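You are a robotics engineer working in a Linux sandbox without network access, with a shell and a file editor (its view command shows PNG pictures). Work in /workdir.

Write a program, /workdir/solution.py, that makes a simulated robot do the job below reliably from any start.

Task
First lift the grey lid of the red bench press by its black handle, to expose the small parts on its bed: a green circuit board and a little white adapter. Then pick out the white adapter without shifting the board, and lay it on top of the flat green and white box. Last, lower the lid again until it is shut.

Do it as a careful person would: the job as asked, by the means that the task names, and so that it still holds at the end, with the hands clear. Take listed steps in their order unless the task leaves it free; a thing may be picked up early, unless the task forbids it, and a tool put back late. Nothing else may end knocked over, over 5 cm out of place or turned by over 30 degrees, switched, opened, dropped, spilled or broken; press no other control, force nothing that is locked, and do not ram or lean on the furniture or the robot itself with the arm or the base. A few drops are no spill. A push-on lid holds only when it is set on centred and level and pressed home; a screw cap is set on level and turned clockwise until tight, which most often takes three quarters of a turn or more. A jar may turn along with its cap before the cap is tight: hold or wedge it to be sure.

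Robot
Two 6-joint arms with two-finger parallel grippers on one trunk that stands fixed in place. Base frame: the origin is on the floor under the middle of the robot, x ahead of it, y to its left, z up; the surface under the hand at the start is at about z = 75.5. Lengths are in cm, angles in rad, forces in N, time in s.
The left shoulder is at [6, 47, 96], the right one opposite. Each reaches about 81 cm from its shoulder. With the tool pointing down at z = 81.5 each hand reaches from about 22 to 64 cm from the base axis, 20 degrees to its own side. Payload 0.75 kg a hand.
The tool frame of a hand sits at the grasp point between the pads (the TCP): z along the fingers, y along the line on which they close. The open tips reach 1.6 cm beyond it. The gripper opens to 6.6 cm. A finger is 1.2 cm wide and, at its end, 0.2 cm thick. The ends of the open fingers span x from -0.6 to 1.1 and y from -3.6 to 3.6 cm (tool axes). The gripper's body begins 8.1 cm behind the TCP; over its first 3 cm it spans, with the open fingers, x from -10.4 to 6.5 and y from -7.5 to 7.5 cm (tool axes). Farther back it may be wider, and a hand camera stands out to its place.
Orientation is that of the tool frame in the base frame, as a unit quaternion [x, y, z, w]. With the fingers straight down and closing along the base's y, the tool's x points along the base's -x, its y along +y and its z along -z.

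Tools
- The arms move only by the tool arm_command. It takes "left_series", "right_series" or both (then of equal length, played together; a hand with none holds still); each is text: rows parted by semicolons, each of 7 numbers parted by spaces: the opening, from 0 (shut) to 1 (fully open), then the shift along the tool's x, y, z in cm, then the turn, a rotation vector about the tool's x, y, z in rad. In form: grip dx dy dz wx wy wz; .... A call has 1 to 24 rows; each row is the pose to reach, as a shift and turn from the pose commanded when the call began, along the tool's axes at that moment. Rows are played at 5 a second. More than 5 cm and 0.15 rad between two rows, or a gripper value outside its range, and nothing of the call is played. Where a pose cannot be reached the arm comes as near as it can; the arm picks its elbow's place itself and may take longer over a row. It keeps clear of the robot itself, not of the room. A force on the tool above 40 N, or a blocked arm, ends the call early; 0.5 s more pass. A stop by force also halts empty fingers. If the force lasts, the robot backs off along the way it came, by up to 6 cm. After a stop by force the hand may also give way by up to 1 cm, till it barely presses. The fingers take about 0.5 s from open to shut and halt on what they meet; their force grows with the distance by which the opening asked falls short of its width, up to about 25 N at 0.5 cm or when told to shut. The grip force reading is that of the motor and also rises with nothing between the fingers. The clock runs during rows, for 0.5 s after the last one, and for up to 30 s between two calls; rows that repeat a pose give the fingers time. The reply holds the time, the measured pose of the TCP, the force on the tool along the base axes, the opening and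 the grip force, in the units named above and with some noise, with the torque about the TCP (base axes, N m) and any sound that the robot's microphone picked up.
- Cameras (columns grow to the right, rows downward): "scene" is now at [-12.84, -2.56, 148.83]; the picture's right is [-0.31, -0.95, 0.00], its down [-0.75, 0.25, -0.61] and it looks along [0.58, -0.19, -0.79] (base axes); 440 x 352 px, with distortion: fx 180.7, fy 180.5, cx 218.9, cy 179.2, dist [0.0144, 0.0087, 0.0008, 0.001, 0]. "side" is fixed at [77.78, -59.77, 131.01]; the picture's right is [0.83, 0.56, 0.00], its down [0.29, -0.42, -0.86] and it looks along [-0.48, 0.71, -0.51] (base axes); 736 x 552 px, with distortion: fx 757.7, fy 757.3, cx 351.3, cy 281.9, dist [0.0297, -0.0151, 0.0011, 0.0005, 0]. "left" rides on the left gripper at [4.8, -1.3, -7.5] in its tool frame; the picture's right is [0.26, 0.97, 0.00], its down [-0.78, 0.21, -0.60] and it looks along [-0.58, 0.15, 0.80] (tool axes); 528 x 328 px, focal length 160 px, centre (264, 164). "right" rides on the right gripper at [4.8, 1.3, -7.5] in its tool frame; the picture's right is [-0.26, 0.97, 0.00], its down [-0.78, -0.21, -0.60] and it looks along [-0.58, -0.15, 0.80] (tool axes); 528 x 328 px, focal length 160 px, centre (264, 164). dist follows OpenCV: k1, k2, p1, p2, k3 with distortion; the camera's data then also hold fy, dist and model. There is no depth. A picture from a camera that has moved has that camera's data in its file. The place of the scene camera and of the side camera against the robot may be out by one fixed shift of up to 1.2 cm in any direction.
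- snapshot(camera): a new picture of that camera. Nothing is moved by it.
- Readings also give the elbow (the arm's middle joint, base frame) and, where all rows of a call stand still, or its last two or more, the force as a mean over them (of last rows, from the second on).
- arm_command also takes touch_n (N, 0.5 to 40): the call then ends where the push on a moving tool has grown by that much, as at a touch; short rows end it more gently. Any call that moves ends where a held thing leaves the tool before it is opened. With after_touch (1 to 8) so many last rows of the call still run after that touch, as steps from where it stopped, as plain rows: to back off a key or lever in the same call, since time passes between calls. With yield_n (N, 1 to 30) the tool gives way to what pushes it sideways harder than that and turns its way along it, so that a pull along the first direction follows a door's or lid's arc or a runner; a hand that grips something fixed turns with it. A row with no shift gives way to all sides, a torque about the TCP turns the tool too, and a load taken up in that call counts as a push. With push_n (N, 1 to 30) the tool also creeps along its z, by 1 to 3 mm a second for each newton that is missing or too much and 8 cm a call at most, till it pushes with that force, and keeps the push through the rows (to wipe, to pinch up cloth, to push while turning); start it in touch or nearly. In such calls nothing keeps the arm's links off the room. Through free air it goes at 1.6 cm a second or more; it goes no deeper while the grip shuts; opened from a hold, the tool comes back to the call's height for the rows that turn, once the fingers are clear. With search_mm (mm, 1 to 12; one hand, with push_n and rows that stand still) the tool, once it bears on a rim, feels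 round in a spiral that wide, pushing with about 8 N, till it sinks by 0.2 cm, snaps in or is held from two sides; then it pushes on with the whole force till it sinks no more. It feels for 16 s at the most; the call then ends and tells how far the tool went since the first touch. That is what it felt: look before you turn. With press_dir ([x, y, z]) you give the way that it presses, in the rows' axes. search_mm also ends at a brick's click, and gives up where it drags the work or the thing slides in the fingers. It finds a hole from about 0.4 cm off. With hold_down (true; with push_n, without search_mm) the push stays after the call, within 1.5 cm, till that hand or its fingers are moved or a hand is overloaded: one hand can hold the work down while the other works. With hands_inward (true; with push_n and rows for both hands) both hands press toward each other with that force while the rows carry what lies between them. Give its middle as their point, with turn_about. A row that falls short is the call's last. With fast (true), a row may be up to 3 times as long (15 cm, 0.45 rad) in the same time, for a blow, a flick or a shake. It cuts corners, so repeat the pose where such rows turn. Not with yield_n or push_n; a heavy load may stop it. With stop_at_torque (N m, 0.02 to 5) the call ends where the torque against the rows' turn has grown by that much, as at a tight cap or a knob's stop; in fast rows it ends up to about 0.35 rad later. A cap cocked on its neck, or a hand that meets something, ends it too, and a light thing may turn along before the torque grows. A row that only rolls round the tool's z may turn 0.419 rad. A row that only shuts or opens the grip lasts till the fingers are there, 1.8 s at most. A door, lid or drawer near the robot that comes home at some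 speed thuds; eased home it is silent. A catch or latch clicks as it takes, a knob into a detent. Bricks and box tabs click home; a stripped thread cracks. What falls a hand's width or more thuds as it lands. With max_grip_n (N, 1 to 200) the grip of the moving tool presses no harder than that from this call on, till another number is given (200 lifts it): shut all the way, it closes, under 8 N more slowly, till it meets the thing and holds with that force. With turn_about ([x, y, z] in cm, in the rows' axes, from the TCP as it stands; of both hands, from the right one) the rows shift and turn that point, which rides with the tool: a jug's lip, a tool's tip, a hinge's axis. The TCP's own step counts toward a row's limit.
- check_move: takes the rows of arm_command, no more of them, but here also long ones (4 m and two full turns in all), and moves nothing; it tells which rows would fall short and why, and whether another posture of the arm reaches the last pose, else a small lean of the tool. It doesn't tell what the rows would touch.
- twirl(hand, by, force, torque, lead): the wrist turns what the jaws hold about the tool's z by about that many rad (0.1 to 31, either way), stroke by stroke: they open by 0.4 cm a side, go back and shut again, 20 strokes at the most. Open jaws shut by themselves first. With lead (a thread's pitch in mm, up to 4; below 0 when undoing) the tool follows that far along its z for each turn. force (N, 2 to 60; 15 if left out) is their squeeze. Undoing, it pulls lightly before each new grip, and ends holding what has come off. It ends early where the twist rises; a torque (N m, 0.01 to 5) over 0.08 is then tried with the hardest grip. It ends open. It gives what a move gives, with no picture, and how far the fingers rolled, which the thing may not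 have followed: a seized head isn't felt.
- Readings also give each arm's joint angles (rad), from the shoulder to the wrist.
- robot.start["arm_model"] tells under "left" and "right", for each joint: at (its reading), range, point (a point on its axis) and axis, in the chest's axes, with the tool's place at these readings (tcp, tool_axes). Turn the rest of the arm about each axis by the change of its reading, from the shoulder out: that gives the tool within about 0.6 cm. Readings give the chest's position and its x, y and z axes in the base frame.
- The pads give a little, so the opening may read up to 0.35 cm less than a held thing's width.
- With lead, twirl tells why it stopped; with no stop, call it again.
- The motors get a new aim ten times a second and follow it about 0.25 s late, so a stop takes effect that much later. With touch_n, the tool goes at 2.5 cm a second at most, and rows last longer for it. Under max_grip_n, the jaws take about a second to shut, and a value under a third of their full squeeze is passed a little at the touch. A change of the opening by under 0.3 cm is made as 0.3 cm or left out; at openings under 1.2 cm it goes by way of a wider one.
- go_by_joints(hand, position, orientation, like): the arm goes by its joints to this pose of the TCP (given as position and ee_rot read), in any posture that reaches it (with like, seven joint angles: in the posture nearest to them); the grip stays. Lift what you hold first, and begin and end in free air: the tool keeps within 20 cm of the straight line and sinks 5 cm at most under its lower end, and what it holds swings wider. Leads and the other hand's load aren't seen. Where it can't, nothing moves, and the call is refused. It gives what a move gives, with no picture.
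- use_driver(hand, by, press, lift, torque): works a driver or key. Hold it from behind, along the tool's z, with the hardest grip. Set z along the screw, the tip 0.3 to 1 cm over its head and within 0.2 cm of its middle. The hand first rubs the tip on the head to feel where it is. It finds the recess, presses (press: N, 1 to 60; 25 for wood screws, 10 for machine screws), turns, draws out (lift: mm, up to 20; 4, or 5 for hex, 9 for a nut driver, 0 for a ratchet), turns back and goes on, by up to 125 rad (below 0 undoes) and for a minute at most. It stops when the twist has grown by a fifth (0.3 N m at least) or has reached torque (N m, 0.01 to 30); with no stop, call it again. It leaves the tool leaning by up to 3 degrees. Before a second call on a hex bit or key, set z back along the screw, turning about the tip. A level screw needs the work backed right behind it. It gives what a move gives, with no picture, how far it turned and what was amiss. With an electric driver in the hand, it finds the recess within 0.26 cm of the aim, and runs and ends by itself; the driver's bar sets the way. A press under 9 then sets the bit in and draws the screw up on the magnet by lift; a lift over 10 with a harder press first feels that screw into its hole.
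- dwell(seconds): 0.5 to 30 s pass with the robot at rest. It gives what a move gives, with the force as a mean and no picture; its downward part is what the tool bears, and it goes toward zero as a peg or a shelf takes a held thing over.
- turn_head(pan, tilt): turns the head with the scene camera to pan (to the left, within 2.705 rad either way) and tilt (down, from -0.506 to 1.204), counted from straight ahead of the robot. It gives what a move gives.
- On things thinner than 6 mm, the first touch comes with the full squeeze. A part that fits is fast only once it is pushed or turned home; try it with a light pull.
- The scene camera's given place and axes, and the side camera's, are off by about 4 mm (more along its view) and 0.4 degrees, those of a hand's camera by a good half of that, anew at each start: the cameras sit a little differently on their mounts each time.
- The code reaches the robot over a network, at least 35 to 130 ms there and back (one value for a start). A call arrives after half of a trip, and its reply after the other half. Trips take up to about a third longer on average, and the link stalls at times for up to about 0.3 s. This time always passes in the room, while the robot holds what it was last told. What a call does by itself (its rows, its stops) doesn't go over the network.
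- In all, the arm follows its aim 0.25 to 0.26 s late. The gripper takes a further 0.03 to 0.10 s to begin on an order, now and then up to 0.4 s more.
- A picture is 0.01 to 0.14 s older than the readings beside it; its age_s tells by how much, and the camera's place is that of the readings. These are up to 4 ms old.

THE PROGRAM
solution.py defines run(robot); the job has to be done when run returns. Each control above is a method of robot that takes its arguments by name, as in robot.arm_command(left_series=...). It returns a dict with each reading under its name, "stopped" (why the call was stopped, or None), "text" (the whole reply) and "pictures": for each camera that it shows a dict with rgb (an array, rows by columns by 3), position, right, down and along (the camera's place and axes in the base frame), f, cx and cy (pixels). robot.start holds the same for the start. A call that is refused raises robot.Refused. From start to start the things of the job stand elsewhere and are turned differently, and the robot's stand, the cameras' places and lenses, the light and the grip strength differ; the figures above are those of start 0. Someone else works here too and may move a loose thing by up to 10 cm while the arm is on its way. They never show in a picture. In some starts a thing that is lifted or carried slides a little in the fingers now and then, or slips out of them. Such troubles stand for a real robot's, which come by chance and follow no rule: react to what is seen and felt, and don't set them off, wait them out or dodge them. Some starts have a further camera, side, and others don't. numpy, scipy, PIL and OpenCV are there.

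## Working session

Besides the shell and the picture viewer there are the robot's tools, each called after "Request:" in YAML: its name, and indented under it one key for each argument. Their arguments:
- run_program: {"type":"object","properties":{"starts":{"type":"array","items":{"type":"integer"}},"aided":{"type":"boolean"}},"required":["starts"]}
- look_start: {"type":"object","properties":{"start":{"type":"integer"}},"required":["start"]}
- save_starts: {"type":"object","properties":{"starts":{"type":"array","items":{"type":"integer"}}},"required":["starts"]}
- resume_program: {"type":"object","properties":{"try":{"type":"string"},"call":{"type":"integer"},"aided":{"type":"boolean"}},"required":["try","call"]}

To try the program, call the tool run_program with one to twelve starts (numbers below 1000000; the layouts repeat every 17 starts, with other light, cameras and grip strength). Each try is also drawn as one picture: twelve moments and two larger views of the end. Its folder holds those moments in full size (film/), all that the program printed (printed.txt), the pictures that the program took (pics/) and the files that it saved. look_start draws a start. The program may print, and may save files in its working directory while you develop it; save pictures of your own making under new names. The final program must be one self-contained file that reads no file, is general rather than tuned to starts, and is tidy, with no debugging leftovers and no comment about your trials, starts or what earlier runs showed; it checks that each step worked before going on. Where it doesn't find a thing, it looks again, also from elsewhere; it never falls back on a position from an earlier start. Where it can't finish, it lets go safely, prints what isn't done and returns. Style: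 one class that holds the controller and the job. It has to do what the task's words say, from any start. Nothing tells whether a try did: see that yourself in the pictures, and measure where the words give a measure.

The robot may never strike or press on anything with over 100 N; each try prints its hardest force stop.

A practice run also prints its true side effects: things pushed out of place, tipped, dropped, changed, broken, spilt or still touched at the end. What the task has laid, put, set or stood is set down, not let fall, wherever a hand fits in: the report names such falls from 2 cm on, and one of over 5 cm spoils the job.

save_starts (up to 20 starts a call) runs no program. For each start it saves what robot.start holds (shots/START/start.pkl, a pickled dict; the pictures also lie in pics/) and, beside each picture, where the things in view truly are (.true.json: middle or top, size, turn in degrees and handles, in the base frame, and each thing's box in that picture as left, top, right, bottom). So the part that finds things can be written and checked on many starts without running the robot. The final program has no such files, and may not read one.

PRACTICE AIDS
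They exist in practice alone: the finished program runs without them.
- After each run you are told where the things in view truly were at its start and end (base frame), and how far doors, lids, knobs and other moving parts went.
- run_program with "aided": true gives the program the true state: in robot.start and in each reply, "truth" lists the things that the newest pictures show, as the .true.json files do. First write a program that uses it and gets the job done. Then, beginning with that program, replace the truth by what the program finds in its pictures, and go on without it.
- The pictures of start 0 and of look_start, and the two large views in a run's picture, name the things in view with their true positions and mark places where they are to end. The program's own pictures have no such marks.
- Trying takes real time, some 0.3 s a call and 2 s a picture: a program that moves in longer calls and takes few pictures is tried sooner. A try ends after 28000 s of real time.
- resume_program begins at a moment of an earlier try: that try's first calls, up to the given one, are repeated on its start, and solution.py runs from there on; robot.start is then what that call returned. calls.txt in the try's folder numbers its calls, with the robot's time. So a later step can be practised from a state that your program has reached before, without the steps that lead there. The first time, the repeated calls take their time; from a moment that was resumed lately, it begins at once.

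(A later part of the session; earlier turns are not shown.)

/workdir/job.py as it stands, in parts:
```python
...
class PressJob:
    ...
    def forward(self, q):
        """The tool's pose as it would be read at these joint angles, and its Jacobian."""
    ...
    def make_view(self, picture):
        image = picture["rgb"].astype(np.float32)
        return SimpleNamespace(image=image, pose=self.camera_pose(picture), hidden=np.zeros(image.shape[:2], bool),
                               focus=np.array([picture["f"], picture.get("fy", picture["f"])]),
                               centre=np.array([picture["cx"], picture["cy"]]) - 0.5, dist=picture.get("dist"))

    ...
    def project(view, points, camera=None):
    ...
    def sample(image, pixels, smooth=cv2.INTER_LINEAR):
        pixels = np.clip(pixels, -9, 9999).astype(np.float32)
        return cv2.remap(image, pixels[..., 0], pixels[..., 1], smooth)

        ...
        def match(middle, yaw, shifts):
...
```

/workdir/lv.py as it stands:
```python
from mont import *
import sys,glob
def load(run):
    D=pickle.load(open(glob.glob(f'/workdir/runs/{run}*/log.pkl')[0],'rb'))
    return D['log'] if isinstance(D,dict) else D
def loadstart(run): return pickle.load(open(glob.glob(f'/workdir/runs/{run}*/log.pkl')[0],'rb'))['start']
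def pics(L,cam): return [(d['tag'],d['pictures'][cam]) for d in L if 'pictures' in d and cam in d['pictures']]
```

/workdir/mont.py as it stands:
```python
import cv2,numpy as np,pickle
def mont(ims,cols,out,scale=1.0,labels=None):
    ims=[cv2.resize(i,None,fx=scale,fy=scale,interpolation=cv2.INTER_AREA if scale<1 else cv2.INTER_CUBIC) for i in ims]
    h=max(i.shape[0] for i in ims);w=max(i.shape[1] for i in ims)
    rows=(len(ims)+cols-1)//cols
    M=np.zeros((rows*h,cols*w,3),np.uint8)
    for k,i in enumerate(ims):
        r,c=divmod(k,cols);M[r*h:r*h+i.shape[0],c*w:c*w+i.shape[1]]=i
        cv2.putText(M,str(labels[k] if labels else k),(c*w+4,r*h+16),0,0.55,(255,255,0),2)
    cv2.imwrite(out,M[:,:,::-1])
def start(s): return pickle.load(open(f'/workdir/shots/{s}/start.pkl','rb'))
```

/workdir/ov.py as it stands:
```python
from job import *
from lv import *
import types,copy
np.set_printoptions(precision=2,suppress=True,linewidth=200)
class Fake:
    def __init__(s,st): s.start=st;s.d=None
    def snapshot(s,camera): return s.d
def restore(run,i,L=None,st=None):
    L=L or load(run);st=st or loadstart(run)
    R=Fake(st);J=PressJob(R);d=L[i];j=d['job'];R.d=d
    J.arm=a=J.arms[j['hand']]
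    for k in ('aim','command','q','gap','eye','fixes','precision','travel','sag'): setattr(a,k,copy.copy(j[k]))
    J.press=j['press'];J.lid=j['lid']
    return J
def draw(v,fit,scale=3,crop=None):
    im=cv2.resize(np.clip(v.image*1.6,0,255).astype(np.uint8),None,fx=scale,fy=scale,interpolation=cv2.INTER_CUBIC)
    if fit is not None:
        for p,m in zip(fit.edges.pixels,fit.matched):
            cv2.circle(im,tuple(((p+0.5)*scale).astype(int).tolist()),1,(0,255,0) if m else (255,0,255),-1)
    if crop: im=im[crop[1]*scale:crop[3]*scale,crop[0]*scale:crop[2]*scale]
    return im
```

```bash
cd /workdir; sed -n 350,395p job.py; for s in 2 3 4; do echo == $s; cat runs/010_start$s/printed.txt | head -60; done
```

```text
    def find_edges(self, view, edges, reach):
        """For each expected edge point: how far along its normal the picture has that edge, and a weight."""
        steps = np.arange(-reach - 1, reach + 1.01, 0.5)
        profile = 0
        for aside in (-1, 0, 1):
            pixels = edges.pixels + aside * edges.normals[:, ::-1] * (-1, 1)
            colours = self.sample(view.image, pixels[:, None] + steps[:, None] * edges.normals[:, None], cv2.INTER_CUBIC)
            profile = profile + (colours * edges.contrast[:, None]).sum(2) / 3
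        slope = profile[:, 2:] - profile[:, :-2]
        before, here, after = slope[:, :-2], slope[:, 1:-1], slope[:, 2:]
        score = ((here >= before) & (here > after)) * np.sqrt(here.clip(0)) * np.exp(-0.5 * (steps[2:-2] / reach) ** 2)
        best = np.arange(len(score)), score.argmax(1)
        weights = (score[best] > 0) * np.clip((here[best] - 3) / 15, 0, 1)
        fraction = 0.25 * (before - after)[best] / np.minimum(before - 2 * here + after, -1e-6)[best]
        return np.where(weights > 0, steps[2:-2][best[1]] + fraction, 0), weights

    def fit_edges(self, view, expect, guess, prior, reaches):
        """Robust fit of model parameters with a zero-mean prior.

        expect(x) gives the edges to be seen; their pixels_at(x) tells where they go with the parameters.
        """
        x, stiffness = np.array(guess, float), np.linalg.inv(prior)
        for reach in reaches:
            edges = expect(x)
            if len(edges.pixels) < 12:
                return None
            misses, weights = self.find_edges(view, edges, reach)
            jacobian = np.column_stack([((edges.pixels_at(x + 1e-4 * e) - edges.pixels) * edges.normals).sum(1) / 1e-4
                                        for e in np.eye(len(x))])
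            step = np.zeros(len(x))
            for i in range(8):
                trust = weights / (1 + ((misses - jacobian @ step) / max(reach * 0.7 ** i, 0.6)) ** 2) ** 2 / 2
                information = jacobian.T @ (jacobian * trust[:, None])
                step = np.linalg.solve(information + stiffness, jacobian.T @ (trust * misses) - stiffness @ x)
            x = x + step
        matched = (np.abs(misses - jacobian @ step) < 0.8) & (weights > 0.2)
        return SimpleNamespace(x=x, information=information, quality=matched.mean(), matched=matched, edges=edges)

    def calibrate_eye(self, view):
        """Find how the camera sits on the hand from the outlines of the open fingertips."""
        arm, points, tangents = self.arm, [], []
        for side, outline in zip((-arm.side, arm.side), self.TIP_OUTLINES):
            corners = (outline + Y * arm.gap / 2) * (1, side, 1)
            for a, b, count in zip(corners, corners[1:], (14, 6, 14)):
                points += list(np.linspace(0.85 * a + 0.15 * b, 0.15 * a + 0.85 * b, count))
                tangents += [unit(b - a) * side] * count
== 2
14.999999999999998 0.7
held ok 0.77 lid 54.9 54.4 gap 1.01 F 29 el 1.11 hand 54.3 d 0.75 y -0.4 
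set ok 0.75 lid 57.2 56.4 gap 1.5 F 11 el 1.10 hand 57.9 d 0.90 y -0.8 
80 ok 0.87 lid 80.0 79.8 gap 1.01 F 32 el 0.89 hand 79.2 d 0.91 y -0.9 
top ok 0.87 lid 93.8 93.7 gap 1.01 F 33 el 0.74 hand 92.9 d 0.88 y -0.9 
opened ok 0.8 lid 97.9 97.8 gap 1.5 F 32 el 0.71 hand 97.5 d 0.33 y -1.3 
lift ok 0.7 lid 100.6 101.3 gap 1.47 F 38 el 0.73 hand 97.9 d -0.32 y -1.5 
lift ok 0.68 lid 103.2 103.2 gap 1.47 F 39 el 0.74 hand 97.5 d -0.75 y -1.7 
lift ok 0.81 lid 109.9 110.0 gap 1.52 F 34 el 0.81 hand 96.8 d -2.98 y -2.5 
open ok 0.82 lid 109.5 110.0 gap 3.31 F 24 el 1.32 hand 18.6 d -9.45 y 0.0 
25.0
pinched ok 0.58 lid 110.4 110.0 gap 2.37 F 18 el 1.01 [-7.85 -7.47 -0.01] 
down ok 0.74 lid 64.3 62.7 gap 2.39 F 21 el 1.45 [-7.91 -7.48 -0.31] 
down ok 0.62 lid 34.8 33.6 gap 2.37 F 6 el 1.65 [-7.95 -7.48 -0.54] 
down FAIL 0.47 lid 34.8 10.0 gap 2.39 F 4 el 1.74 [-8.02 -7.43 -0.56] 
down ok 0.63 lid 0.1 -0.8 gap 2.39 F 6 el 1.77 [-8.13 -7.51 -0.62] 
let go ok 0.6 lid 0.1 -0.7 gap 3.2 F 4 el 1.77 [-7.98 -7.59 -0.57] 
end ok 0.85 lid 0.4 -0.7 gap 3.2 F 25 el 1.08 hand 25.4 d -8.77 y -0.3 
[(50, 'thud')]
== 3
21.0 0.285
held ok 0.76 lid 53.3 52.9 gap 1.01 F 29 el 1.18 hand 52.8 d 0.89 y -0.5 
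set ok 0.82 lid 59.5 59.3 gap 1.55 F 18 el 1.12 hand 60.4 d 0.33 y -1.2 
80 ok 0.8 lid 81.2 81.3 gap 1.01 F 32 el 0.90 hand 80.3 d 0.21 y -1.2 
top ok 0.78 lid 93.2 93.6 gap 1.01 F 34 el 0.76 hand 92.2 d 0.16 y -1.2 
opened ok 0.64 lid 99.2 100.0 gap 1.48 F 31 el 0.73 hand 98.8 d -0.89 y -1.4 
lift FAIL 0.48 lid 99.2 99.0 gap 1.48 F 39 el 0.77 hand 95.6 d -0.82 y -1.7 
lift ok 0.64 lid 101.8 102.5 gap 1.48 F 39 el 0.79 hand 96.8 d -1.40 y -1.8 
lift ok 0.8 lid 109.5 110.0 gap 1.51 F 33 el 0.88 hand 94.6 d -3.39 y -2.9 
open ok 0.82 lid 109.9 110.0 gap 3.31 F 22 el 1.39 hand 18.8 d -9.82 y 0.1 
29.999999999999996
pinched FAIL 0.44 lid 110.0 110.0 gap 2.38 F 24 el 1.02 [-7.9  -7.52 -0.  ] 
down ok 0.66 lid 62.2 61.6 gap 2.38 F 21 el 1.47 [-7.78 -7.49 -0.32] 
down ok 0.68 lid 38.8 38.0 gap 2.38 F 13 el 1.66 [-7.82 -7.49 -0.45] 
down FAIL 0.42 lid 38.8 10.6 gap 2.38 F 4 el 1.77 [-7.82 -7.5  -0.54] 
down ok 0.61 lid 1.8 1.0 gap 2.38 F 7 el 1.79 [-7.99 -7.51 -0.58] 
let go ok 0.59 lid 0.1 -0.7 gap 3.2 F 4 el 1.79 [-8.08 -7.52 -0.4 ] 
end ok 0.85 lid 0.2 -0.7 gap 3.2 F 24 el 1.11 hand 26.9 d -8.67 y -0.2 
[(14, 'thud'), (61, 'thud')]
== 4
28.0 -0.3
held ok 0.74 lid 54.0 52.8 gap 0.99 F 30 el 1.13 hand 53.3 d 1.15 y -0.5 
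set ok 0.67 lid 57.4 56.1 gap 1.46 F 3 el 1.14 hand 57.8 d 0.22 y -1.4 STOP
80 ok 0.84 lid 78.6 77.5 gap 0.99 F 35 el 0.89 hand 77.8 d 0.08 y -1.3 
top ok 0.8 lid 90.0 89.2 gap 0.99 F 19 el 0.73 hand 89.1 d 0.03 y -1.3 STOP
top ok 0.78 lid 90.8 89.9 gap 0.99 F 13 el 0.69 hand 89.8 d 0.05 y -1.3 STOP
top ok 0.76 lid 90.7 89.9 gap 0.99 F 19 el 0.68 hand 89.8 d 0.01 y -1.3 STOP
opened ok 0.83 lid 91.2 90.1 gap 1.55 F 6 el 0.65 hand 92.6 d -0.37 y -1.2 STOP
lift ok 0.82 lid 90.9 89.6 gap 1.61 F 38 el 0.68 hand 92.4 d -0.37 y -1.2 
lift ok 0.78 lid 90.5 89.4 gap 1.49 F 23 el 0.69 hand 91.4 d -0.33 y -1.2 STOP
lift ok 0.81 lid 90.3 89.3 gap 1.49 F 17 el 0.71 hand 97.9 d -2.53 y -1.5 STOP
open ok 0.77 lid 89.0 88.6 gap 3.29 F 23 el 1.41 hand 17.1 d -9.47 y 0.3 
29.999999999999996
pinched ok 0.74 lid 88.9 88.7 gap 2.39 F 20 el 1.03 [-7.93 -7.48  0.2 ] 
down ok 0.77 lid 62.0 61.3 gap 2.39 F 22 el 1.37 [-7.93 -7.48 -0.03] 
down ok 0.59 lid 37.2 36.1 gap 2.39 F 15 el 1.60 [-7.92 -7.47 -0.21] 
down FAIL 0.34 lid 37.2 7.2 gap 2.39 F 8 el 1.72 [-7.87 -7.47 -0.31] 
down ok 0.6 lid -0.8 -1.2 gap 2.39 F 5 el 1.74 [-7.98 -7.51 -0.47] 
let go ok 0.61 lid 0.1 -0.7 gap 3.19 F 5 el 1.74 [-7.98 -7.5  -0.55] 
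end ok 0.88 lid 0.6 -0.7 gap 3.19 F 24 el 1.06 hand 24.0 d -8.75 y 0.1 
[(61, 'thud')]
```

View /workdir/runs/010_start3/film.png

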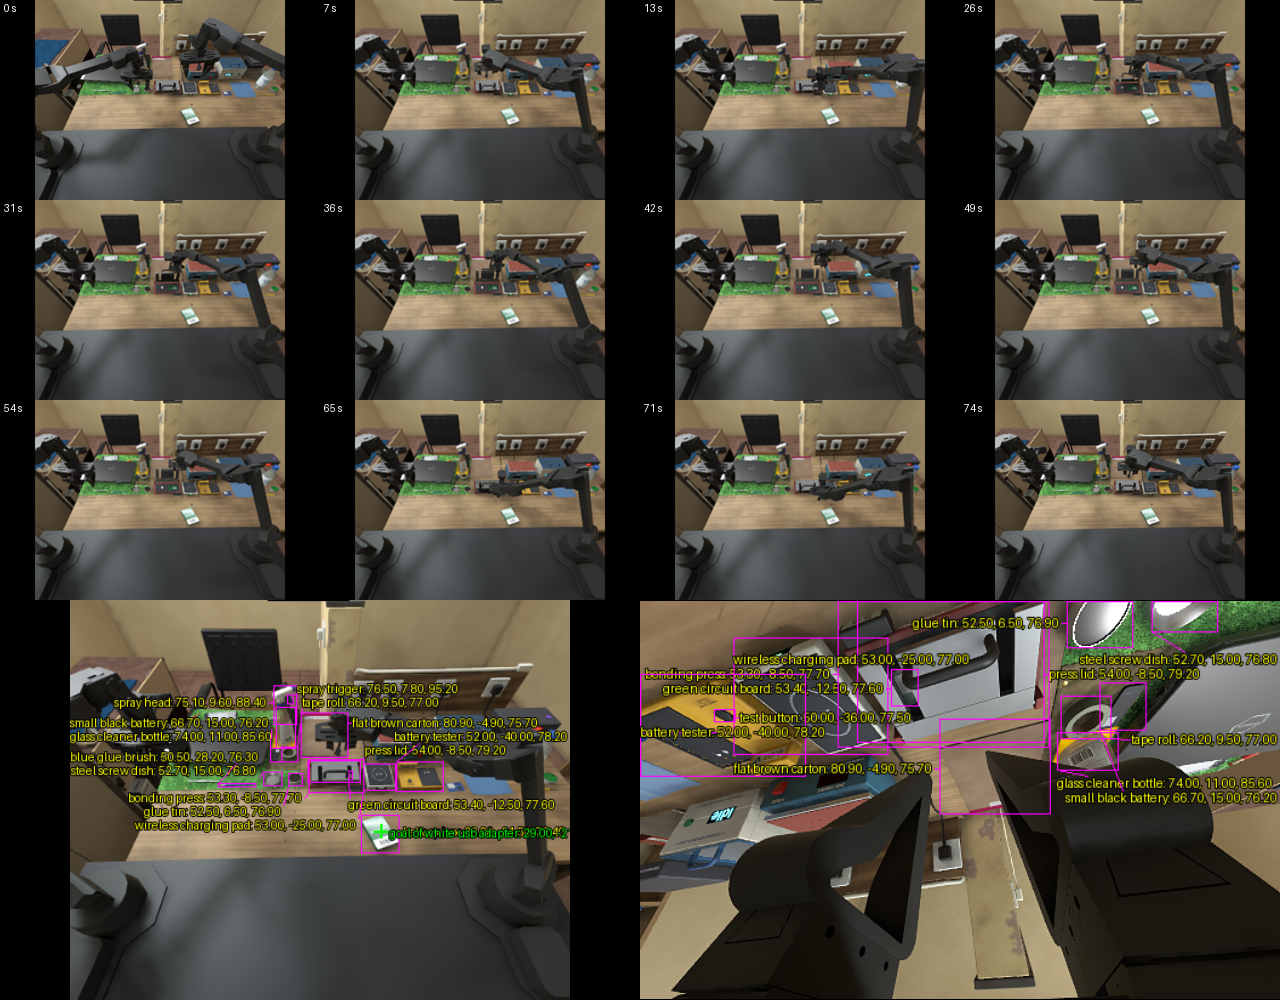

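```bash
cd /workdir; cat > a.py <<'E'
from lv import *
for r in ('010_start2','010_start3','010_start4'):
    L=load(r)
    for i,d in enumerate(L):
        if d.get('heard'):
            for k in (i-2,i-1,i,i+1):
                e=L[k];print(r,k,e['call'],e['tag'],e.get('t'),e.get('heard'),len(e['kw'].get('right_series','').split(';')),{a:b for a,b in e['kw'].items() if 'series' not in a},e['truth'].get('press lid',{}).get('now'))
            print(d['text'][-400:])
ims=[];lab=[]
for r in ('010_start2','010_start3','010_start4'):
    for t,p in pics(load(r),'right'):
        if t=='open': ims.append(p['rgb']);lab.append(r)
mont(ims,2,'v/a.png',1.3,lab)
E
python a.py; cat runs/010_start3/calls.txt | tail -20 | cut -c1-150
```

```text
010_start2 48 arm_command down 59.3 None 4 {} 10.1
010_start2 49 snapshot down None None 1 {'camera': 'right'} 10.0
010_start2 50 arm_command down 61.7 thud 6 {} -0.8
010_start2 51 snapshot down None None 1 {'camera': 'right'} -0.8
0.1]
right_ft_torque: [0.07, 0.29, -0.12]
right_finger_gap: 2.39
right_finger_force: 23.4
right_joint angles: [0.986, 0.672, 0.0, 1.768, -1.388, 0.691, 2.26]
right_elbow: [18.9, -27.51, 115.79]
right joints allow a turn about the tool's z of: [0.698, -5.236]
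chest position: [-0.0, -0.0, 96.01]
chest axes: [[1.0, 0.0, 0.0], [0.0, 1.0, 0.0], [0.0, 0.0, 1.0]]
head pan, tilt: [0.054, 1.04]
heard: thud
010_start3 12 arm_command pre3 17.9 None 2 {} -0.7
010_start3 13 arm_command pre3 20.2 None 3 {'max_grip_n': 10} -1.1
010_start3 14 arm_command pre3 22.6 thud 9 {} 52.8
010_start3 15 snapshot held None None 1 {'camera': 'right'} 52.9
ht_ft_torque: [0.28, -0.25, -0.27]
right_finger_gap: 1.01
right_finger_force: 9.9
right_joint angles: [0.546, 0.709, 0.0, 1.187, 0.408, 0.737, -1.243]
right_elbow: [26.5, -34.5, 114.9]
right joints allow a turn about the tool's z of: [4.189, -1.745]
chest position: [-0.01, 0.02, 96.0]
chest axes: [[1.0, 0.0, 0.0002], [0.0, 1.0, 0.0], [-0.0002, 0.0, 1.0]]
head pan, tilt: [-0.017, 0.929]
heard: thud
010_start3 59 arm_command down 67.7 None 6 {} 1.0
010_start3 60 snapshot down None None 1 {'camera': 'right'} 1.0
010_start3 61 arm_command down 69.5 thud 3 {} -0.7
010_start3 62 snapshot let go None None 1 {'camera': 'right'} -0.7
 1.12]
right_ft_torque: [0.23, 0.17, 0.37]
right_finger_gap: 3.2
right_finger_force: 0.0
right_joint angles: [0.806, 0.66, 0.0, 1.792, -1.511, 0.611, 2.232]
right_elbow: [22.01, -30.31, 116.01]
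right joints allow a turn about the tool's z of: [0.698, -5.236]
chest position: [0.0, 0.02, 96.0]
chest axes: [[1.0, 0.0, 0.0], [0.0, 1.0, 0.0], [0.0, 0.0, 1.0]]
head pan, tilt: [-0.017, 0.929]
heard: thud
010_start4 59 arm_command down 69.3 None 4 {} 7.3
010_start4 60 snapshot down None None 1 {'camera': 'right'} 7.2
010_start4 61 arm_command down 71.3 thud 4 {} -1.2
010_start4 62 snapshot down None None 1 {'camera': 'right'} -1.2
r_gap: 2.39
right_finger_force: 25.6
right_joint angles: [0.646, 0.684, 0.0, 1.747, -1.667, 0.532, 2.07]
right_elbow: [24.8, -32.81, 115.49]
right joints allow a turn about the tool's z of: [0.873, -5.061]
chest position: [-0.02, -0.02, 96.01]
chest axes: [[1.0, 0.0, 0.0001], [0.0, 1.0, 0.0001], [-0.0001, -0.0001, 1.0]]
head pan, tilt: [0.012, 0.88]
heard: thud
stops so far: 7, the hardest at 40 N
47 54.1 s arm_command
48 54.8 s arm_command
49 55.6 s arm_command
50 56.4 s arm_command
51 57.5 s arm_command
52 59.1 s arm_command
53 59.1 s snapshot
54 61.5 s arm_command
55 61.6 s snapshot
56 63.4 s arm_command
57 63.4 s snapshot
58 65.4 s arm_command
59 65.5 s snapshot
60 67.7 s arm_command
61 67.8 s snapshot
62 69.5 s arm_command
63 69.6 s snapshot
64 71.4 s arm_command
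65 73.5 s arm_command
66 73.6 s snapshot
```

View /workdir/v/a.png

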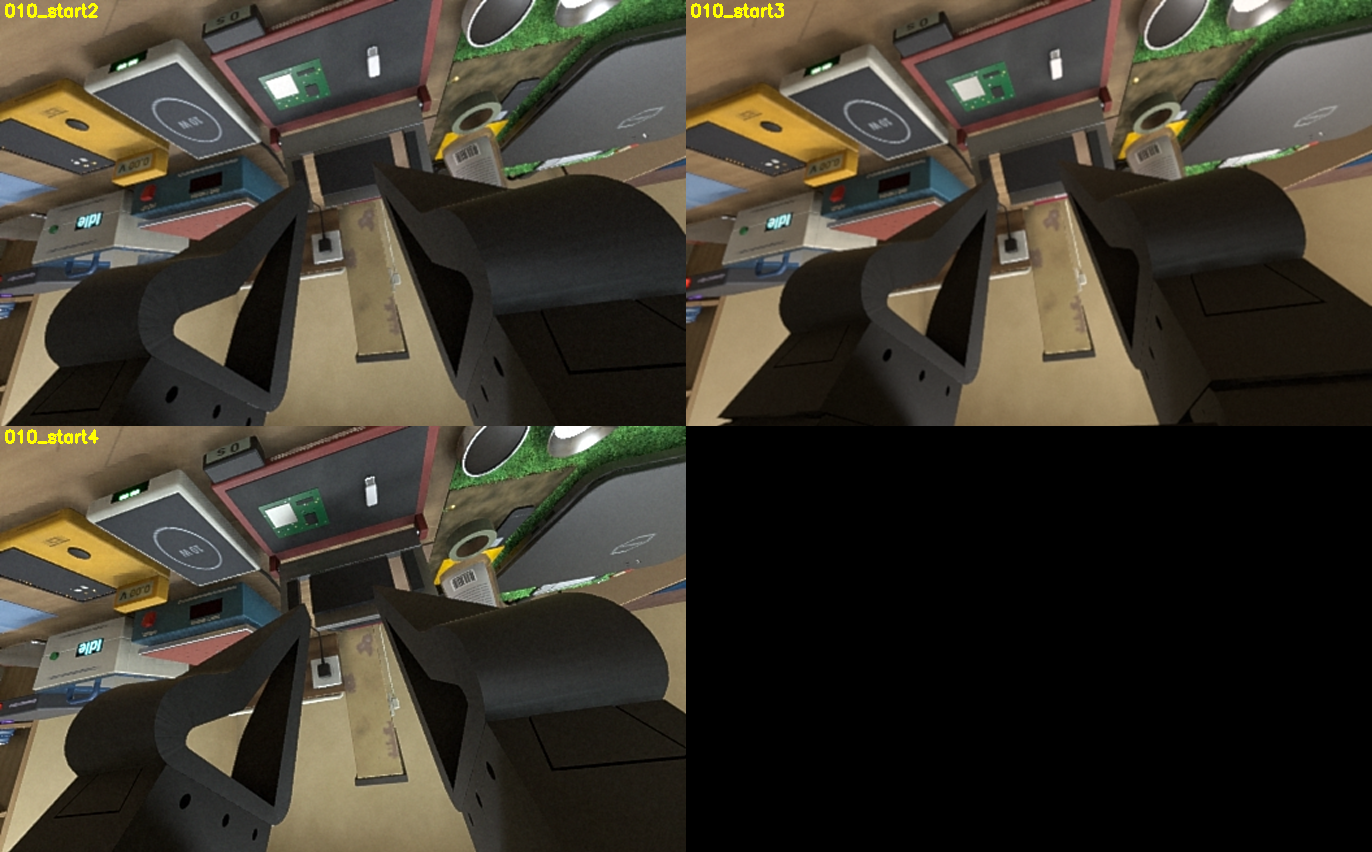

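```bash
cd /workdir; cat > a.py <<'E'
from ov import *
for r in ('010_start4','010_start3'):
    L=load(r);st=loadstart(r)
    J=restore(r,5,L,st);J.arm=J.arms['right']
    prev=None
    for i,d in enumerate(L):
        if 'right_wrist_force' not in d or i<10 or i>50: continue
        q=np.array(d['right_joint angles'])[J.JOINTS];Jc=J.forward(q)[1]
        W=np.r_[np.array(d['right_wrist_force'])/100,d['right_ft_torque']]
        tau=Jc.T@W
        print(i,d['tag'][:6].ljust(6),np.array(d['right_wrist_force']).round(0),'%2.0f'%np.linalg.norm(d['right_wrist_force']),'tau',tau,'dq',(q-prev) if prev is not None else '','c-q',((d['job']['command']-q)*100).round(1)[:3],'S' if d['stopped'] else '')
        prev=q
    print([d['stopped'] for d in L if d.get('stopped')][:2])
E
python a.py
```

```text
11 pre3   [-15.  -8.   5.] 17 tau [ 1.2  -0.42  4.1  -0.37  2.54 -0.08] dq  c-q [ 0.3  1.2 -0.9] 
12 pre3   [-10.  -7.   5.] 14 tau [-0.25 -1.48  2.24 -0.17  1.42  0.04] dq [ 0.    0.01 -0.01  0.   -0.    0.  ] c-q [ 0.1  0.7 -0.2] 
13 pre3   [-28. -11.   0.] 30 tau [ 2.62  1.93  7.37 -0.18  4.86  0.11] dq [-0.05  0.11 -0.4  -0.24  0.28  0.24] c-q [-0.8  0.9 -1.2] 
15 held   [-27. -11.  -1.] 29 tau [ 2.5   2.44  7.44 -0.25  4.77  0.06] dq [-0.    0.01 -0.01 -0.    0.01  0.  ] c-q [-0.6  0.3 -0.5] 
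16 held   [ 24.  16. -10.] 30 tau [ 1.17  3.87 -3.58  0.5  -3.83  0.03] dq [-0.   -0.01  0.    0.    0.01 -0.01] c-q [-1.5 -6.4  1.5] 
17 held   [ 15.  12. -14.] 23 tau [ 1.71  6.93  0.29  0.28 -1.99  0.09] dq [-0.01 -0.01  0.01 -0.    0.01  0.  ] c-q [-1.9 -7.5  1.3] 
18 held   [ 26.  15. -13.] 33 tau [ 0.44  6.53 -2.17  0.17 -3.37 -0.  ] dq [-0.01 -0.01  0.    0.02 -0.01 -0.01] c-q [-1.3 -8.2  1.1] 
19 held   [2. 1. 1.]  3 tau [-0.31 -1.18 -1.3   0.01 -0.8  -0.03] dq [ 0.   -0.    0.   -0.01 -0.01  0.  ] c-q [-0.6 -8.8  1.3] S
21 set    [-9. -4.  0.] 10 tau [ 0.33  0.52  2.34 -0.29  1.46 -0.06] dq [ 0.    0.    0.   -0.    0.01  0.01] c-q [0. 0. 0.] 
22 set    [-33. -12.  -2.] 35 tau [ 2.8   3.66  8.3  -0.21  5.93  0.14] dq [-0.02  0.13 -0.24 -0.03  0.11  0.03] c-q [-0.1  1.  -1.1] 
24 80     [18.  6.  6.] 19 tau [-2.02 -4.19 -4.88 -0.11 -2.78  0.03] dq [-0.01  0.09 -0.17 -0.02  0.07  0.03] c-q [-0.5  3.4 -4.7] S
26 top    [12.  4.  4.] 13 tau [-1.32 -3.3  -3.57 -0.22 -2.07 -0.07] dq [-0.    0.02 -0.04  0.    0.03  0.01] c-q [-0.4  3.3 -4. ] S
28 top    [-18.  -7.  -2.] 19 tau [ 1.07  2.43  4.19 -0.41  3.32 -0.11] dq [ 0.    0.   -0.01  0.    0.01  0.  ] c-q [-0.3  3.  -3.5] S
30 top    [6. 2. 2.]  6 tau [-0.77 -1.47 -1.61 -0.21 -1.03 -0.05] dq [ 0.    0.01 -0.03 -0.01  0.01  0.  ] c-q [-0.6  3.2 -4. ] S
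32 opened [35. 15. -3.] 38 tau [-1.58  0.32 -4.91 -0.12 -5.09  0.06] dq [-0.   -0.01  0.02  0.01 -0.02 -0.01] c-q [-0.7 -3.2 -1.1] 
34 lift   [-22.  -8.  -3.] 23 tau [ 1.96  3.62  5.42 -0.31  3.98 -0.09] dq [ 0.   -0.01  0.01  0.01 -0.01 -0.  ] c-q [-1.  -5.1  1.2] S
36 lift   [-16.  -6.   1.] 17 tau [ 1.02  0.49  2.79 -0.16  2.68 -0.08] dq [-0.   -0.03  0.03  0.01 -0.   -0.01] c-q [ -1.8 -11.   10. ] S
38 lift   [29. 10.  1.] 31 tau [-2.32 -1.07 -6.31  0.16 -5.05 -0.02] dq [-0.03 -0.19  0.24  0.02 -0.05 -0.06] c-q [-0.8 -3.4 -0.4] 
39 lift   [17. 15. -3.] 23 tau [ 1.49  0.9  -5.03 -0.42 -4.21  0.05] dq [ 0.42 -0.27  0.45 -0.99  0.02  2.61] c-q [-0.3 -3.7  0.5] 
41 open   [-22. -12.  -3.] 26 tau [-0.72  1.98  6.74  0.5   4.54 -0.  ] dq [-0.25  0.13 -0.25  0.25  0.06 -0.41] c-q [-0.5  1.1 -1.9] 
43 rim6   [-22. -12.   0.] 25 tau [-1.12  1.63  6.33  0.27  4.84 -0.02] dq [-0.02  0.11 -0.07  0.01 -0.03 -0.02] c-q [-0.5  0.6 -0.6] 
44 rim6   [-10.  -5.   2.] 11 tau [-0.71 -0.35  2.24  0.21  2.19  0.14] dq [-0.    0.   -0.   -0.   -0.01 -0.  ] c-q [-0.6  0.4 -0.5] 
45 rim6   [-1. -0.  2.]  2 tau [ 0.06 -1.23 -0.65  0.03 -0.22  0.04] dq [-0.    0.    0.   -0.    0.01  0.  ] c-q [-0.5  0.4 -0.7] 
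47 rim2   [-12.  -6.   0.] 13 tau [-0.58  0.5   3.    0.27  2.12  0.05] dq [ 0.    0.    0.   -0.    0.01  0.  ] c-q [-0.3  0.3 -0.9] 
48 rim2   [-7. -4. -0.]  8 tau [-0.26  0.45  1.91  0.1   1.34 -0.01] dq [ 0.    0.   -0.01  0.01 -0.01  0.  ] c-q [-0.2  0.4 -0.4] 
49 rim2   [6. 2. 5.]  8 tau [-0.48 -3.49 -3.57 -0.55 -1.71 -0.05] dq [0.   0.   0.01 0.   0.   0.  ] c-q [0.1 0.4 0.3] 
50 rim2   [-23. -13.  -2.] 26 tau [-1.58  2.33  6.78  0.49  4.68  0.14] dq [ 0.    0.   -0.01 -0.    0.02  0.  ] c-q [-0.   0.2 -0.4] 
['stopped in row 1 (right hand): the force on the tool passed its limit at 40 N (the readings are from after the stop); the commanded pose is now the measured one', 'stopped in row 6 (right hand): the force on the tool passed its limit at 40 N (the readings are from after the stop); the commanded pose is now the measured one']
10 pre9   [-15.  -9.   2.] 17 tau [ 1.16  0.36  4.64 -0.23  2.34  0.05] dq  c-q [-0.4  1.  -0.4] 
12 pre3   [-13. -11.   4.] 18 tau [ 0.34 -0.03  4.5  -0.3   2.79  0.04] dq [ 0.01  0.09 -0.06  0.01 -0.03  0.01] c-q [-0.1  0.9 -0.8] 
13 pre3   [-15. -10.   5.] 18 tau [ 0.78 -1.04  3.79 -0.24  2.14  0.01] dq [ 0.    0.01 -0.    0.01  0.   -0.01] c-q [-0.1  0.3 -0.3] 
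14 pre3   [-26. -14.   1.] 29 tau [ 2.31  0.83  6.66 -0.03  4.52  0.18] dq [-0.07  0.08 -0.35 -0.11  0.27  0.1 ] c-q [-1.2  1.6 -2.8] 
16 held   [-22. -11.   1.] 25 tau [2.65 1.06 5.84 0.08 3.98 0.13] dq [-0.  0. -0. -0.  0.  0.] c-q [-1.1  1.3 -2.4] 
17 held   [-26. -10.  -2.] 28 tau [4.56 2.68 7.3  0.1  4.7  0.01] dq [-0.    0.01 -0.03 -0.    0.02 -0.01] c-q [-1.8  0.1 -1.6] 
18 held   [-25. -10.  -4.] 27 tau [ 4.03  3.59  7.56 -0.01  4.59  0.02] dq [-0.01  0.   -0.02  0.    0.02  0.01] c-q [-1.9 -0.1 -1.8] 
19 held   [-28. -12.  -4.] 31 tau [ 3.95  4.34  8.77 -0.04  5.32  0.07] dq [-0.01  0.   -0.02 -0.01  0.01  0.01] c-q [-1.6 -0.3 -1.1] 
20 held   [-16.  -8.   0.] 18 tau [ 1.61  1.    4.34 -0.21  3.13 -0.  ] dq [-0.    0.   -0.    0.01  0.01  0.  ] c-q [-0.5 -0.5 -0.4] 
22 set    [-17.  -9.   0.] 19 tau [ 1.22  0.72  4.37 -0.09  3.04  0.09] dq [ 0.    0.   -0.   -0.    0.    0.01] c-q [-0.5 -0.6 -0.2] 
23 set    [-30. -14.   0.] 32 tau [3.11 1.75 6.73 0.1  5.36 0.12] dq [-0.03  0.12 -0.21 -0.01  0.1   0.  ] c-q [-0.6  0.  -0.6] 
25 80     [-30. -14.   0.] 34 tau [2.88 1.66 6.21 0.15 5.5  0.11] dq [-0.01  0.08 -0.14 -0.01  0.05  0.  ] c-q [-0.7  0.2 -0.2] 
27 top    [-27. -14.  -2.] 31 tau [ 1.91  2.9   6.31 -0.23  5.07 -0.01] dq [-0.01  0.01 -0.03 -0.01  0.01  0.  ] c-q [-0.2  0.2  0.3] 
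29 opened [34. 18.  0.] 39 tau [-2.29 -2.1  -7.33  0.24 -6.34 -0.01] dq [-0.   -0.03  0.04  0.01 -0.01 -0.01] c-q [-0.2 -3.6  0.1] 
31 lift   [34. 17. -1.] 39 tau [-2.32 -1.27 -6.95  0.08 -6.36 -0.06] dq [-0.   -0.01  0.01  0.01 -0.01 -0.01] c-q [-0.  -4.7  1.4] 
33 lift   [30. 14. -1.] 33 tau [-2.24 -0.41 -6.01  0.04 -5.41 -0.05] dq [-0.01 -0.08  0.09  0.01 -0.   -0.02] c-q [-0.1 -4.   0.3] 
35 lift   [25. 12.  0.] 28 tau [-1.72 -0.91 -6.04  0.19 -5.27 -0.05] dq [-0.01 -0.11  0.1   0.01  0.01 -0.01] c-q [-0.2 -4.3  2.1] 
36 lift   [14. 16. -3.] 22 tau [ 1.59  0.8  -4.84 -0.34 -4.26  0.03] dq [ 0.47 -0.23  0.41 -0.96  0.02  2.55] c-q [ 0.3 -3.4  1.1] 
38 open   [-19. -14.  -2.] 23 tau [-1.42  1.66  5.91  0.23  4.04 -0.03] dq [-0.3   0.16 -0.27  0.23  0.02 -0.42] c-q [ 0.1  0.5 -0. ] 
40 rim6   [-20. -12.   0.] 23 tau [-0.78  1.64  5.99  0.32  4.64 -0.01] dq [-0.02  0.09 -0.05  0.01 -0.05 -0.02] c-q [ 0.1  1.1 -0.8] 
41 rim6   [-18. -13.   0.] 22 tau [-1.82  1.74  5.76  0.21  4.46  0.05] dq [-0.    0.   -0.   -0.01 -0.01  0.02] c-q [ 0.4  1.1 -0.9] 
42 rim6   [-20. -14.  -2.] 25 tau [-1.4   2.44  6.46  0.37  4.3   0.03] dq [ 0.01  0.01 -0.01  0.    0.01 -0.  ] c-q [ 0.6  0.6 -0.2] 
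43 rim6   [-10.  -8.   0.] 13 tau [-1.13  0.47  2.87  0.21  2.07  0.13] dq [ 0.  0.  0. -0.  0. -0.] c-q [ 0.3  0.6 -0.5] 
44 rim6   [-9. -6.  0.] 11 tau [-0.33  0.23  2.28  0.06  1.76 -0.03] dq [-0.01  0.   -0.    0.    0.   -0.01] c-q [ 0.3  0.4 -0.6] 
46 rim2   [-15. -11.  -1.] 19 tau [-1.36  1.76  4.89  0.01  3.38 -0.11] dq [ 0.01  0.   -0.    0.01  0.02  0.02] c-q [ 0.5  0.4 -0.6] 
47 rim2   [-10.  -6.   1.] 11 tau [-0.2   0.24  2.64  0.37  2.37  0.12] dq [ 0.    0.   -0.   -0.01 -0.01 -0.  ] c-q [-0.3  0.4 -0.4] 
48 rim2   [-7. -3.  2.]  8 tau [ 0.3  -0.38  1.43  0.33  1.57  0.1 ] dq [-0.  0.  0.  0. -0. -0.] c-q [-0.3  0.4 -0.2] 
49 rim2   [8. 5. 5.] 11 tau [ 0.35 -3.36 -3.8  -0.33 -1.63  0.05] dq [-0.    0.    0.01  0.   -0.01 -0.01] c-q [-0.1  0.4  0.1] 
50 rim2   [-21. -13.   2.] 24 tau [-0.77  1.32  5.83  0.27  4.75 -0.03] dq [-0.01  0.05 -0.05  0.01 -0.01 -0.01] c-q [-0.1  0.7 -0.1] 
[]
```

```bash
cd /workdir; cat > a.py <<'E'
from ov import *
import json
def rect(J,v,c,half,res,z):
    l=np.arange(-half,half,res);g=np.stack(np.meshgrid(-l,-l,indexing='ij'),-1)
    P=np.dstack([g+c[:2],np.full(g.shape[:2],z)])
    return np.clip(J.sample(v.image,J.project(v,P),cv2.INTER_CUBIC),0,255).astype(np.uint8)
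ims=[];lab=[];ims2=[]
for s in range(17):
    st=start(s);J=PressJob(Fake(st))
    T={t['name']:t for t in json.load(open(f'shots/{s}/pics/000_scene.true.json'))['things']}
    b=T.get('battery box');print(s,b and (b['centre'],b['yaw']),list(st['pictures']),st['head pan, tilt'],st['right_position'],st['left_position'])
    if b is None: continue
    v=J.make_view(st['pictures']['scene']);ims.append(rect(J,v,np.array(b['centre']),12,0.11,77.3));lab.append(s)
mont(ims,6,'v/a.png',1,lab)
E
python a.py
```

```text
0 ([32.4, -7.3, 76.4], -84.0) ['scene', 'right', 'left', 'side'] [-0.316, 0.916] [29.79, -19.27, 111.34] [28.34, 6.28, 106.36]
1 ([38.1, -21.4, 76.4], -106.0) ['scene', 'right', 'left', 'side'] [-0.161, 1.011] [33.89, -24.49, 110.27] [34.44, 8.07, 101.54]
2 ([31.5, -17.5, 76.4], 135.0) ['scene', 'right', 'left', 'side'] [0.054, 1.04] [36.0, -21.24, 102.81] [34.6, 7.38, 101.54]
3 ([29.0, -21.5, 76.4], -70.0) ['scene', 'right', 'left', 'side'] [-0.017, 0.929] [30.6, -17.82, 110.28] [34.28, 8.88, 98.71]
4 ([37.3, 0.0, 76.4], 156.0) ['scene', 'right', 'left', 'side'] [0.012, 0.88] [36.09, -21.11, 104.24] [34.01, 9.85, 98.72]
5 ([34.8, -1.2, 76.4], -92.0) ['scene', 'right', 'left', 'side'] [0.307, 0.726] [38.09, -17.14, 98.82] [38.32, 16.74, 98.78]
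6 ([23.3, -17.8, 76.4], -5.0) ['scene', 'right', 'left', 'side'] [-0.339, 0.995] [32.37, -32.08, 109.58] [34.56, 7.37, 98.76]
7 ([33.6, -20.7, 76.4], 149.0) ['scene', 'right', 'left', 'side'] [-0.328, 1.086] [33.39, -25.21, 108.6] [28.21, 7.0, 105.66]
8 ([39.9, -22.8, 76.4], -172.0) ['scene', 'right', 'left', 'side'] [-0.112, 0.953] [36.16, -21.03, 106.0] [34.68, 7.17, 102.71]
9 ([25.0, 9.7, 76.4], 4.0) ['scene', 'right', 'left', 'side'] [-0.264, 0.915] [32.39, -14.3, 103.85] [26.02, 12.89, 108.61]
10 ([33.0, -7.7, 76.4], 178.0) ['scene', 'right', 'left', 'side'] [-0.136, 0.892] [33.94, -24.53, 108.63] [34.72, 7.03, 101.26]
11 ([28.3, -8.2, 76.4], -14.0) ['scene', 'right', 'left', 'side'] [-0.4, 1.025] [37.36, -18.69, 98.86] [34.56, 7.62, 98.73]
12 ([26.6, -24.6, 76.4], -79.0) ['scene', 'right', 'left', 'side'] [-0.361, 0.806] [33.26, -25.41, 111.4] [35.37, 1.21, 98.56]
13 ([29.7, -18.8, 76.4], -90.0) ['scene', 'right', 'left', 'side'] [-0.204, 1.082] [45.3, -30.84, 102.01] [35.13, 4.33, 98.59]
14 ([28.3, 0.4, 76.4], -127.0) ['scene', 'right', 'left', 'side'] [0.024, 0.949] [31.3, -16.65, 105.68] [33.95, 10.03, 98.75]
15 ([34.9, -9.2, 76.4], 28.0) ['scene', 'right', 'left', 'side'] [-0.08, 1.007] [33.92, -24.51, 104.36] [34.43, 8.37, 102.73]
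16 ([30.0, -1.8, 76.4], 117.0) ['scene', 'right', 'left', 'side'] [-0.407, 0.967] [31.74, -15.76, 106.93] [34.24, 9.29, 102.22]
```

View /workdir/v/a.png

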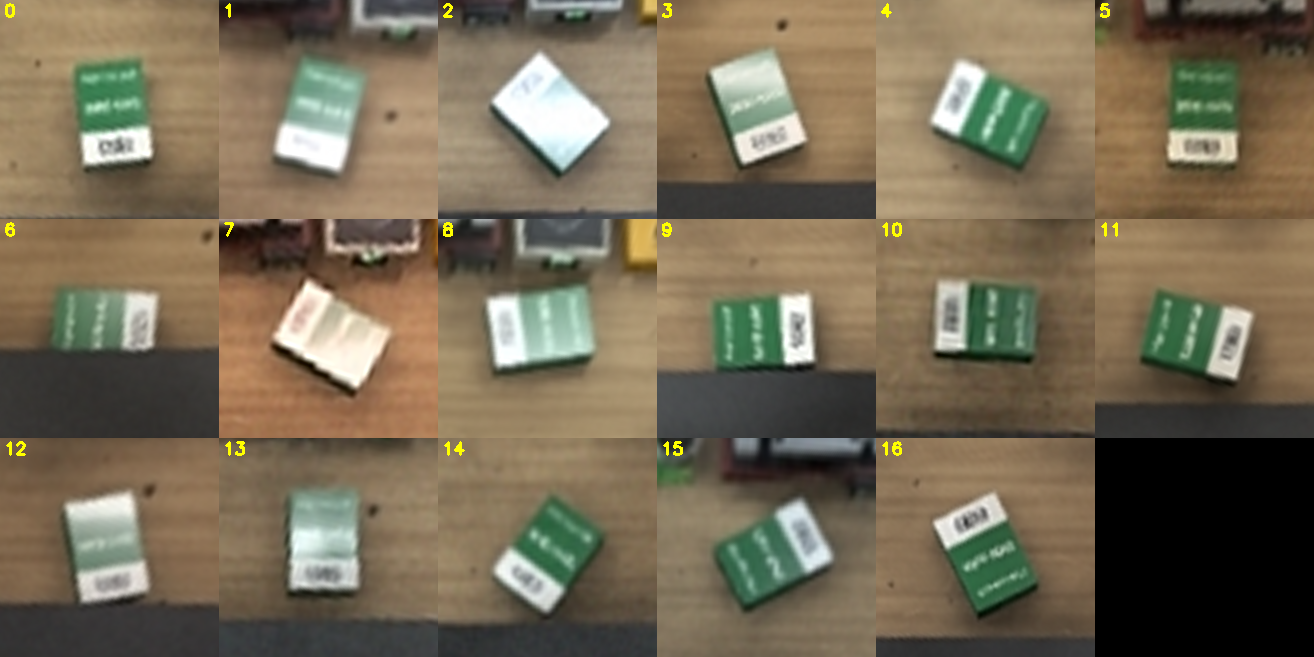

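```bash
cd /workdir; cat > a.py <<'E'
from lv import *
import re,collections
seen=collections.Counter()
for f in sorted(glob.glob('runs/*/log.pkl')):
    D=pickle.load(open(f,'rb'));L=D['log'] if isinstance(D,dict) else D
    for d in L:
        t=d.get('text','')
        for line in t.split('\n'):
            if not re.match(r'(t|left_|right_|chest|head|right joints|left joints|stops so)',line): seen[(d.get('call'),re.sub(r'[-\d.]+','#',line)[:330])]+=1
for k,v in seen.items(): print(v,k)
print([k for k in L[3]])
E
python a.py; grep -n "check_move" *.py | head
```

```text
1 (None, 'right hand out of reach, approached as far as the arm can: row # (row #: the arm is stretched; short by # cm and # rad)')
13 ('arm_command', 'heard: thud')
22 ('arm_command', 'stopped in row # (right hand): the force on the tool passed its limit at # N (the readings are from after the stop); the commanded pose is now the measured one')
1 ('arm_command', 'right hand out of reach, approached as far as the arm can: row # (row #: the arm is stretched; short by # cm and # rad)')
1 ('arm_command', "right hand out of reach, approached as far as the arm can: row # (row #: the arm can't take that pose from this posture; short by # cm and # rad)")
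2 ('arm_command', 'stopped in row # (right hand): the held thing left the tool; the commanded pose is now the measured one')
['stopped', 'text', 'taken', 'call', 'kw', 'tag', 'truth', 'pictures', 'job']
```

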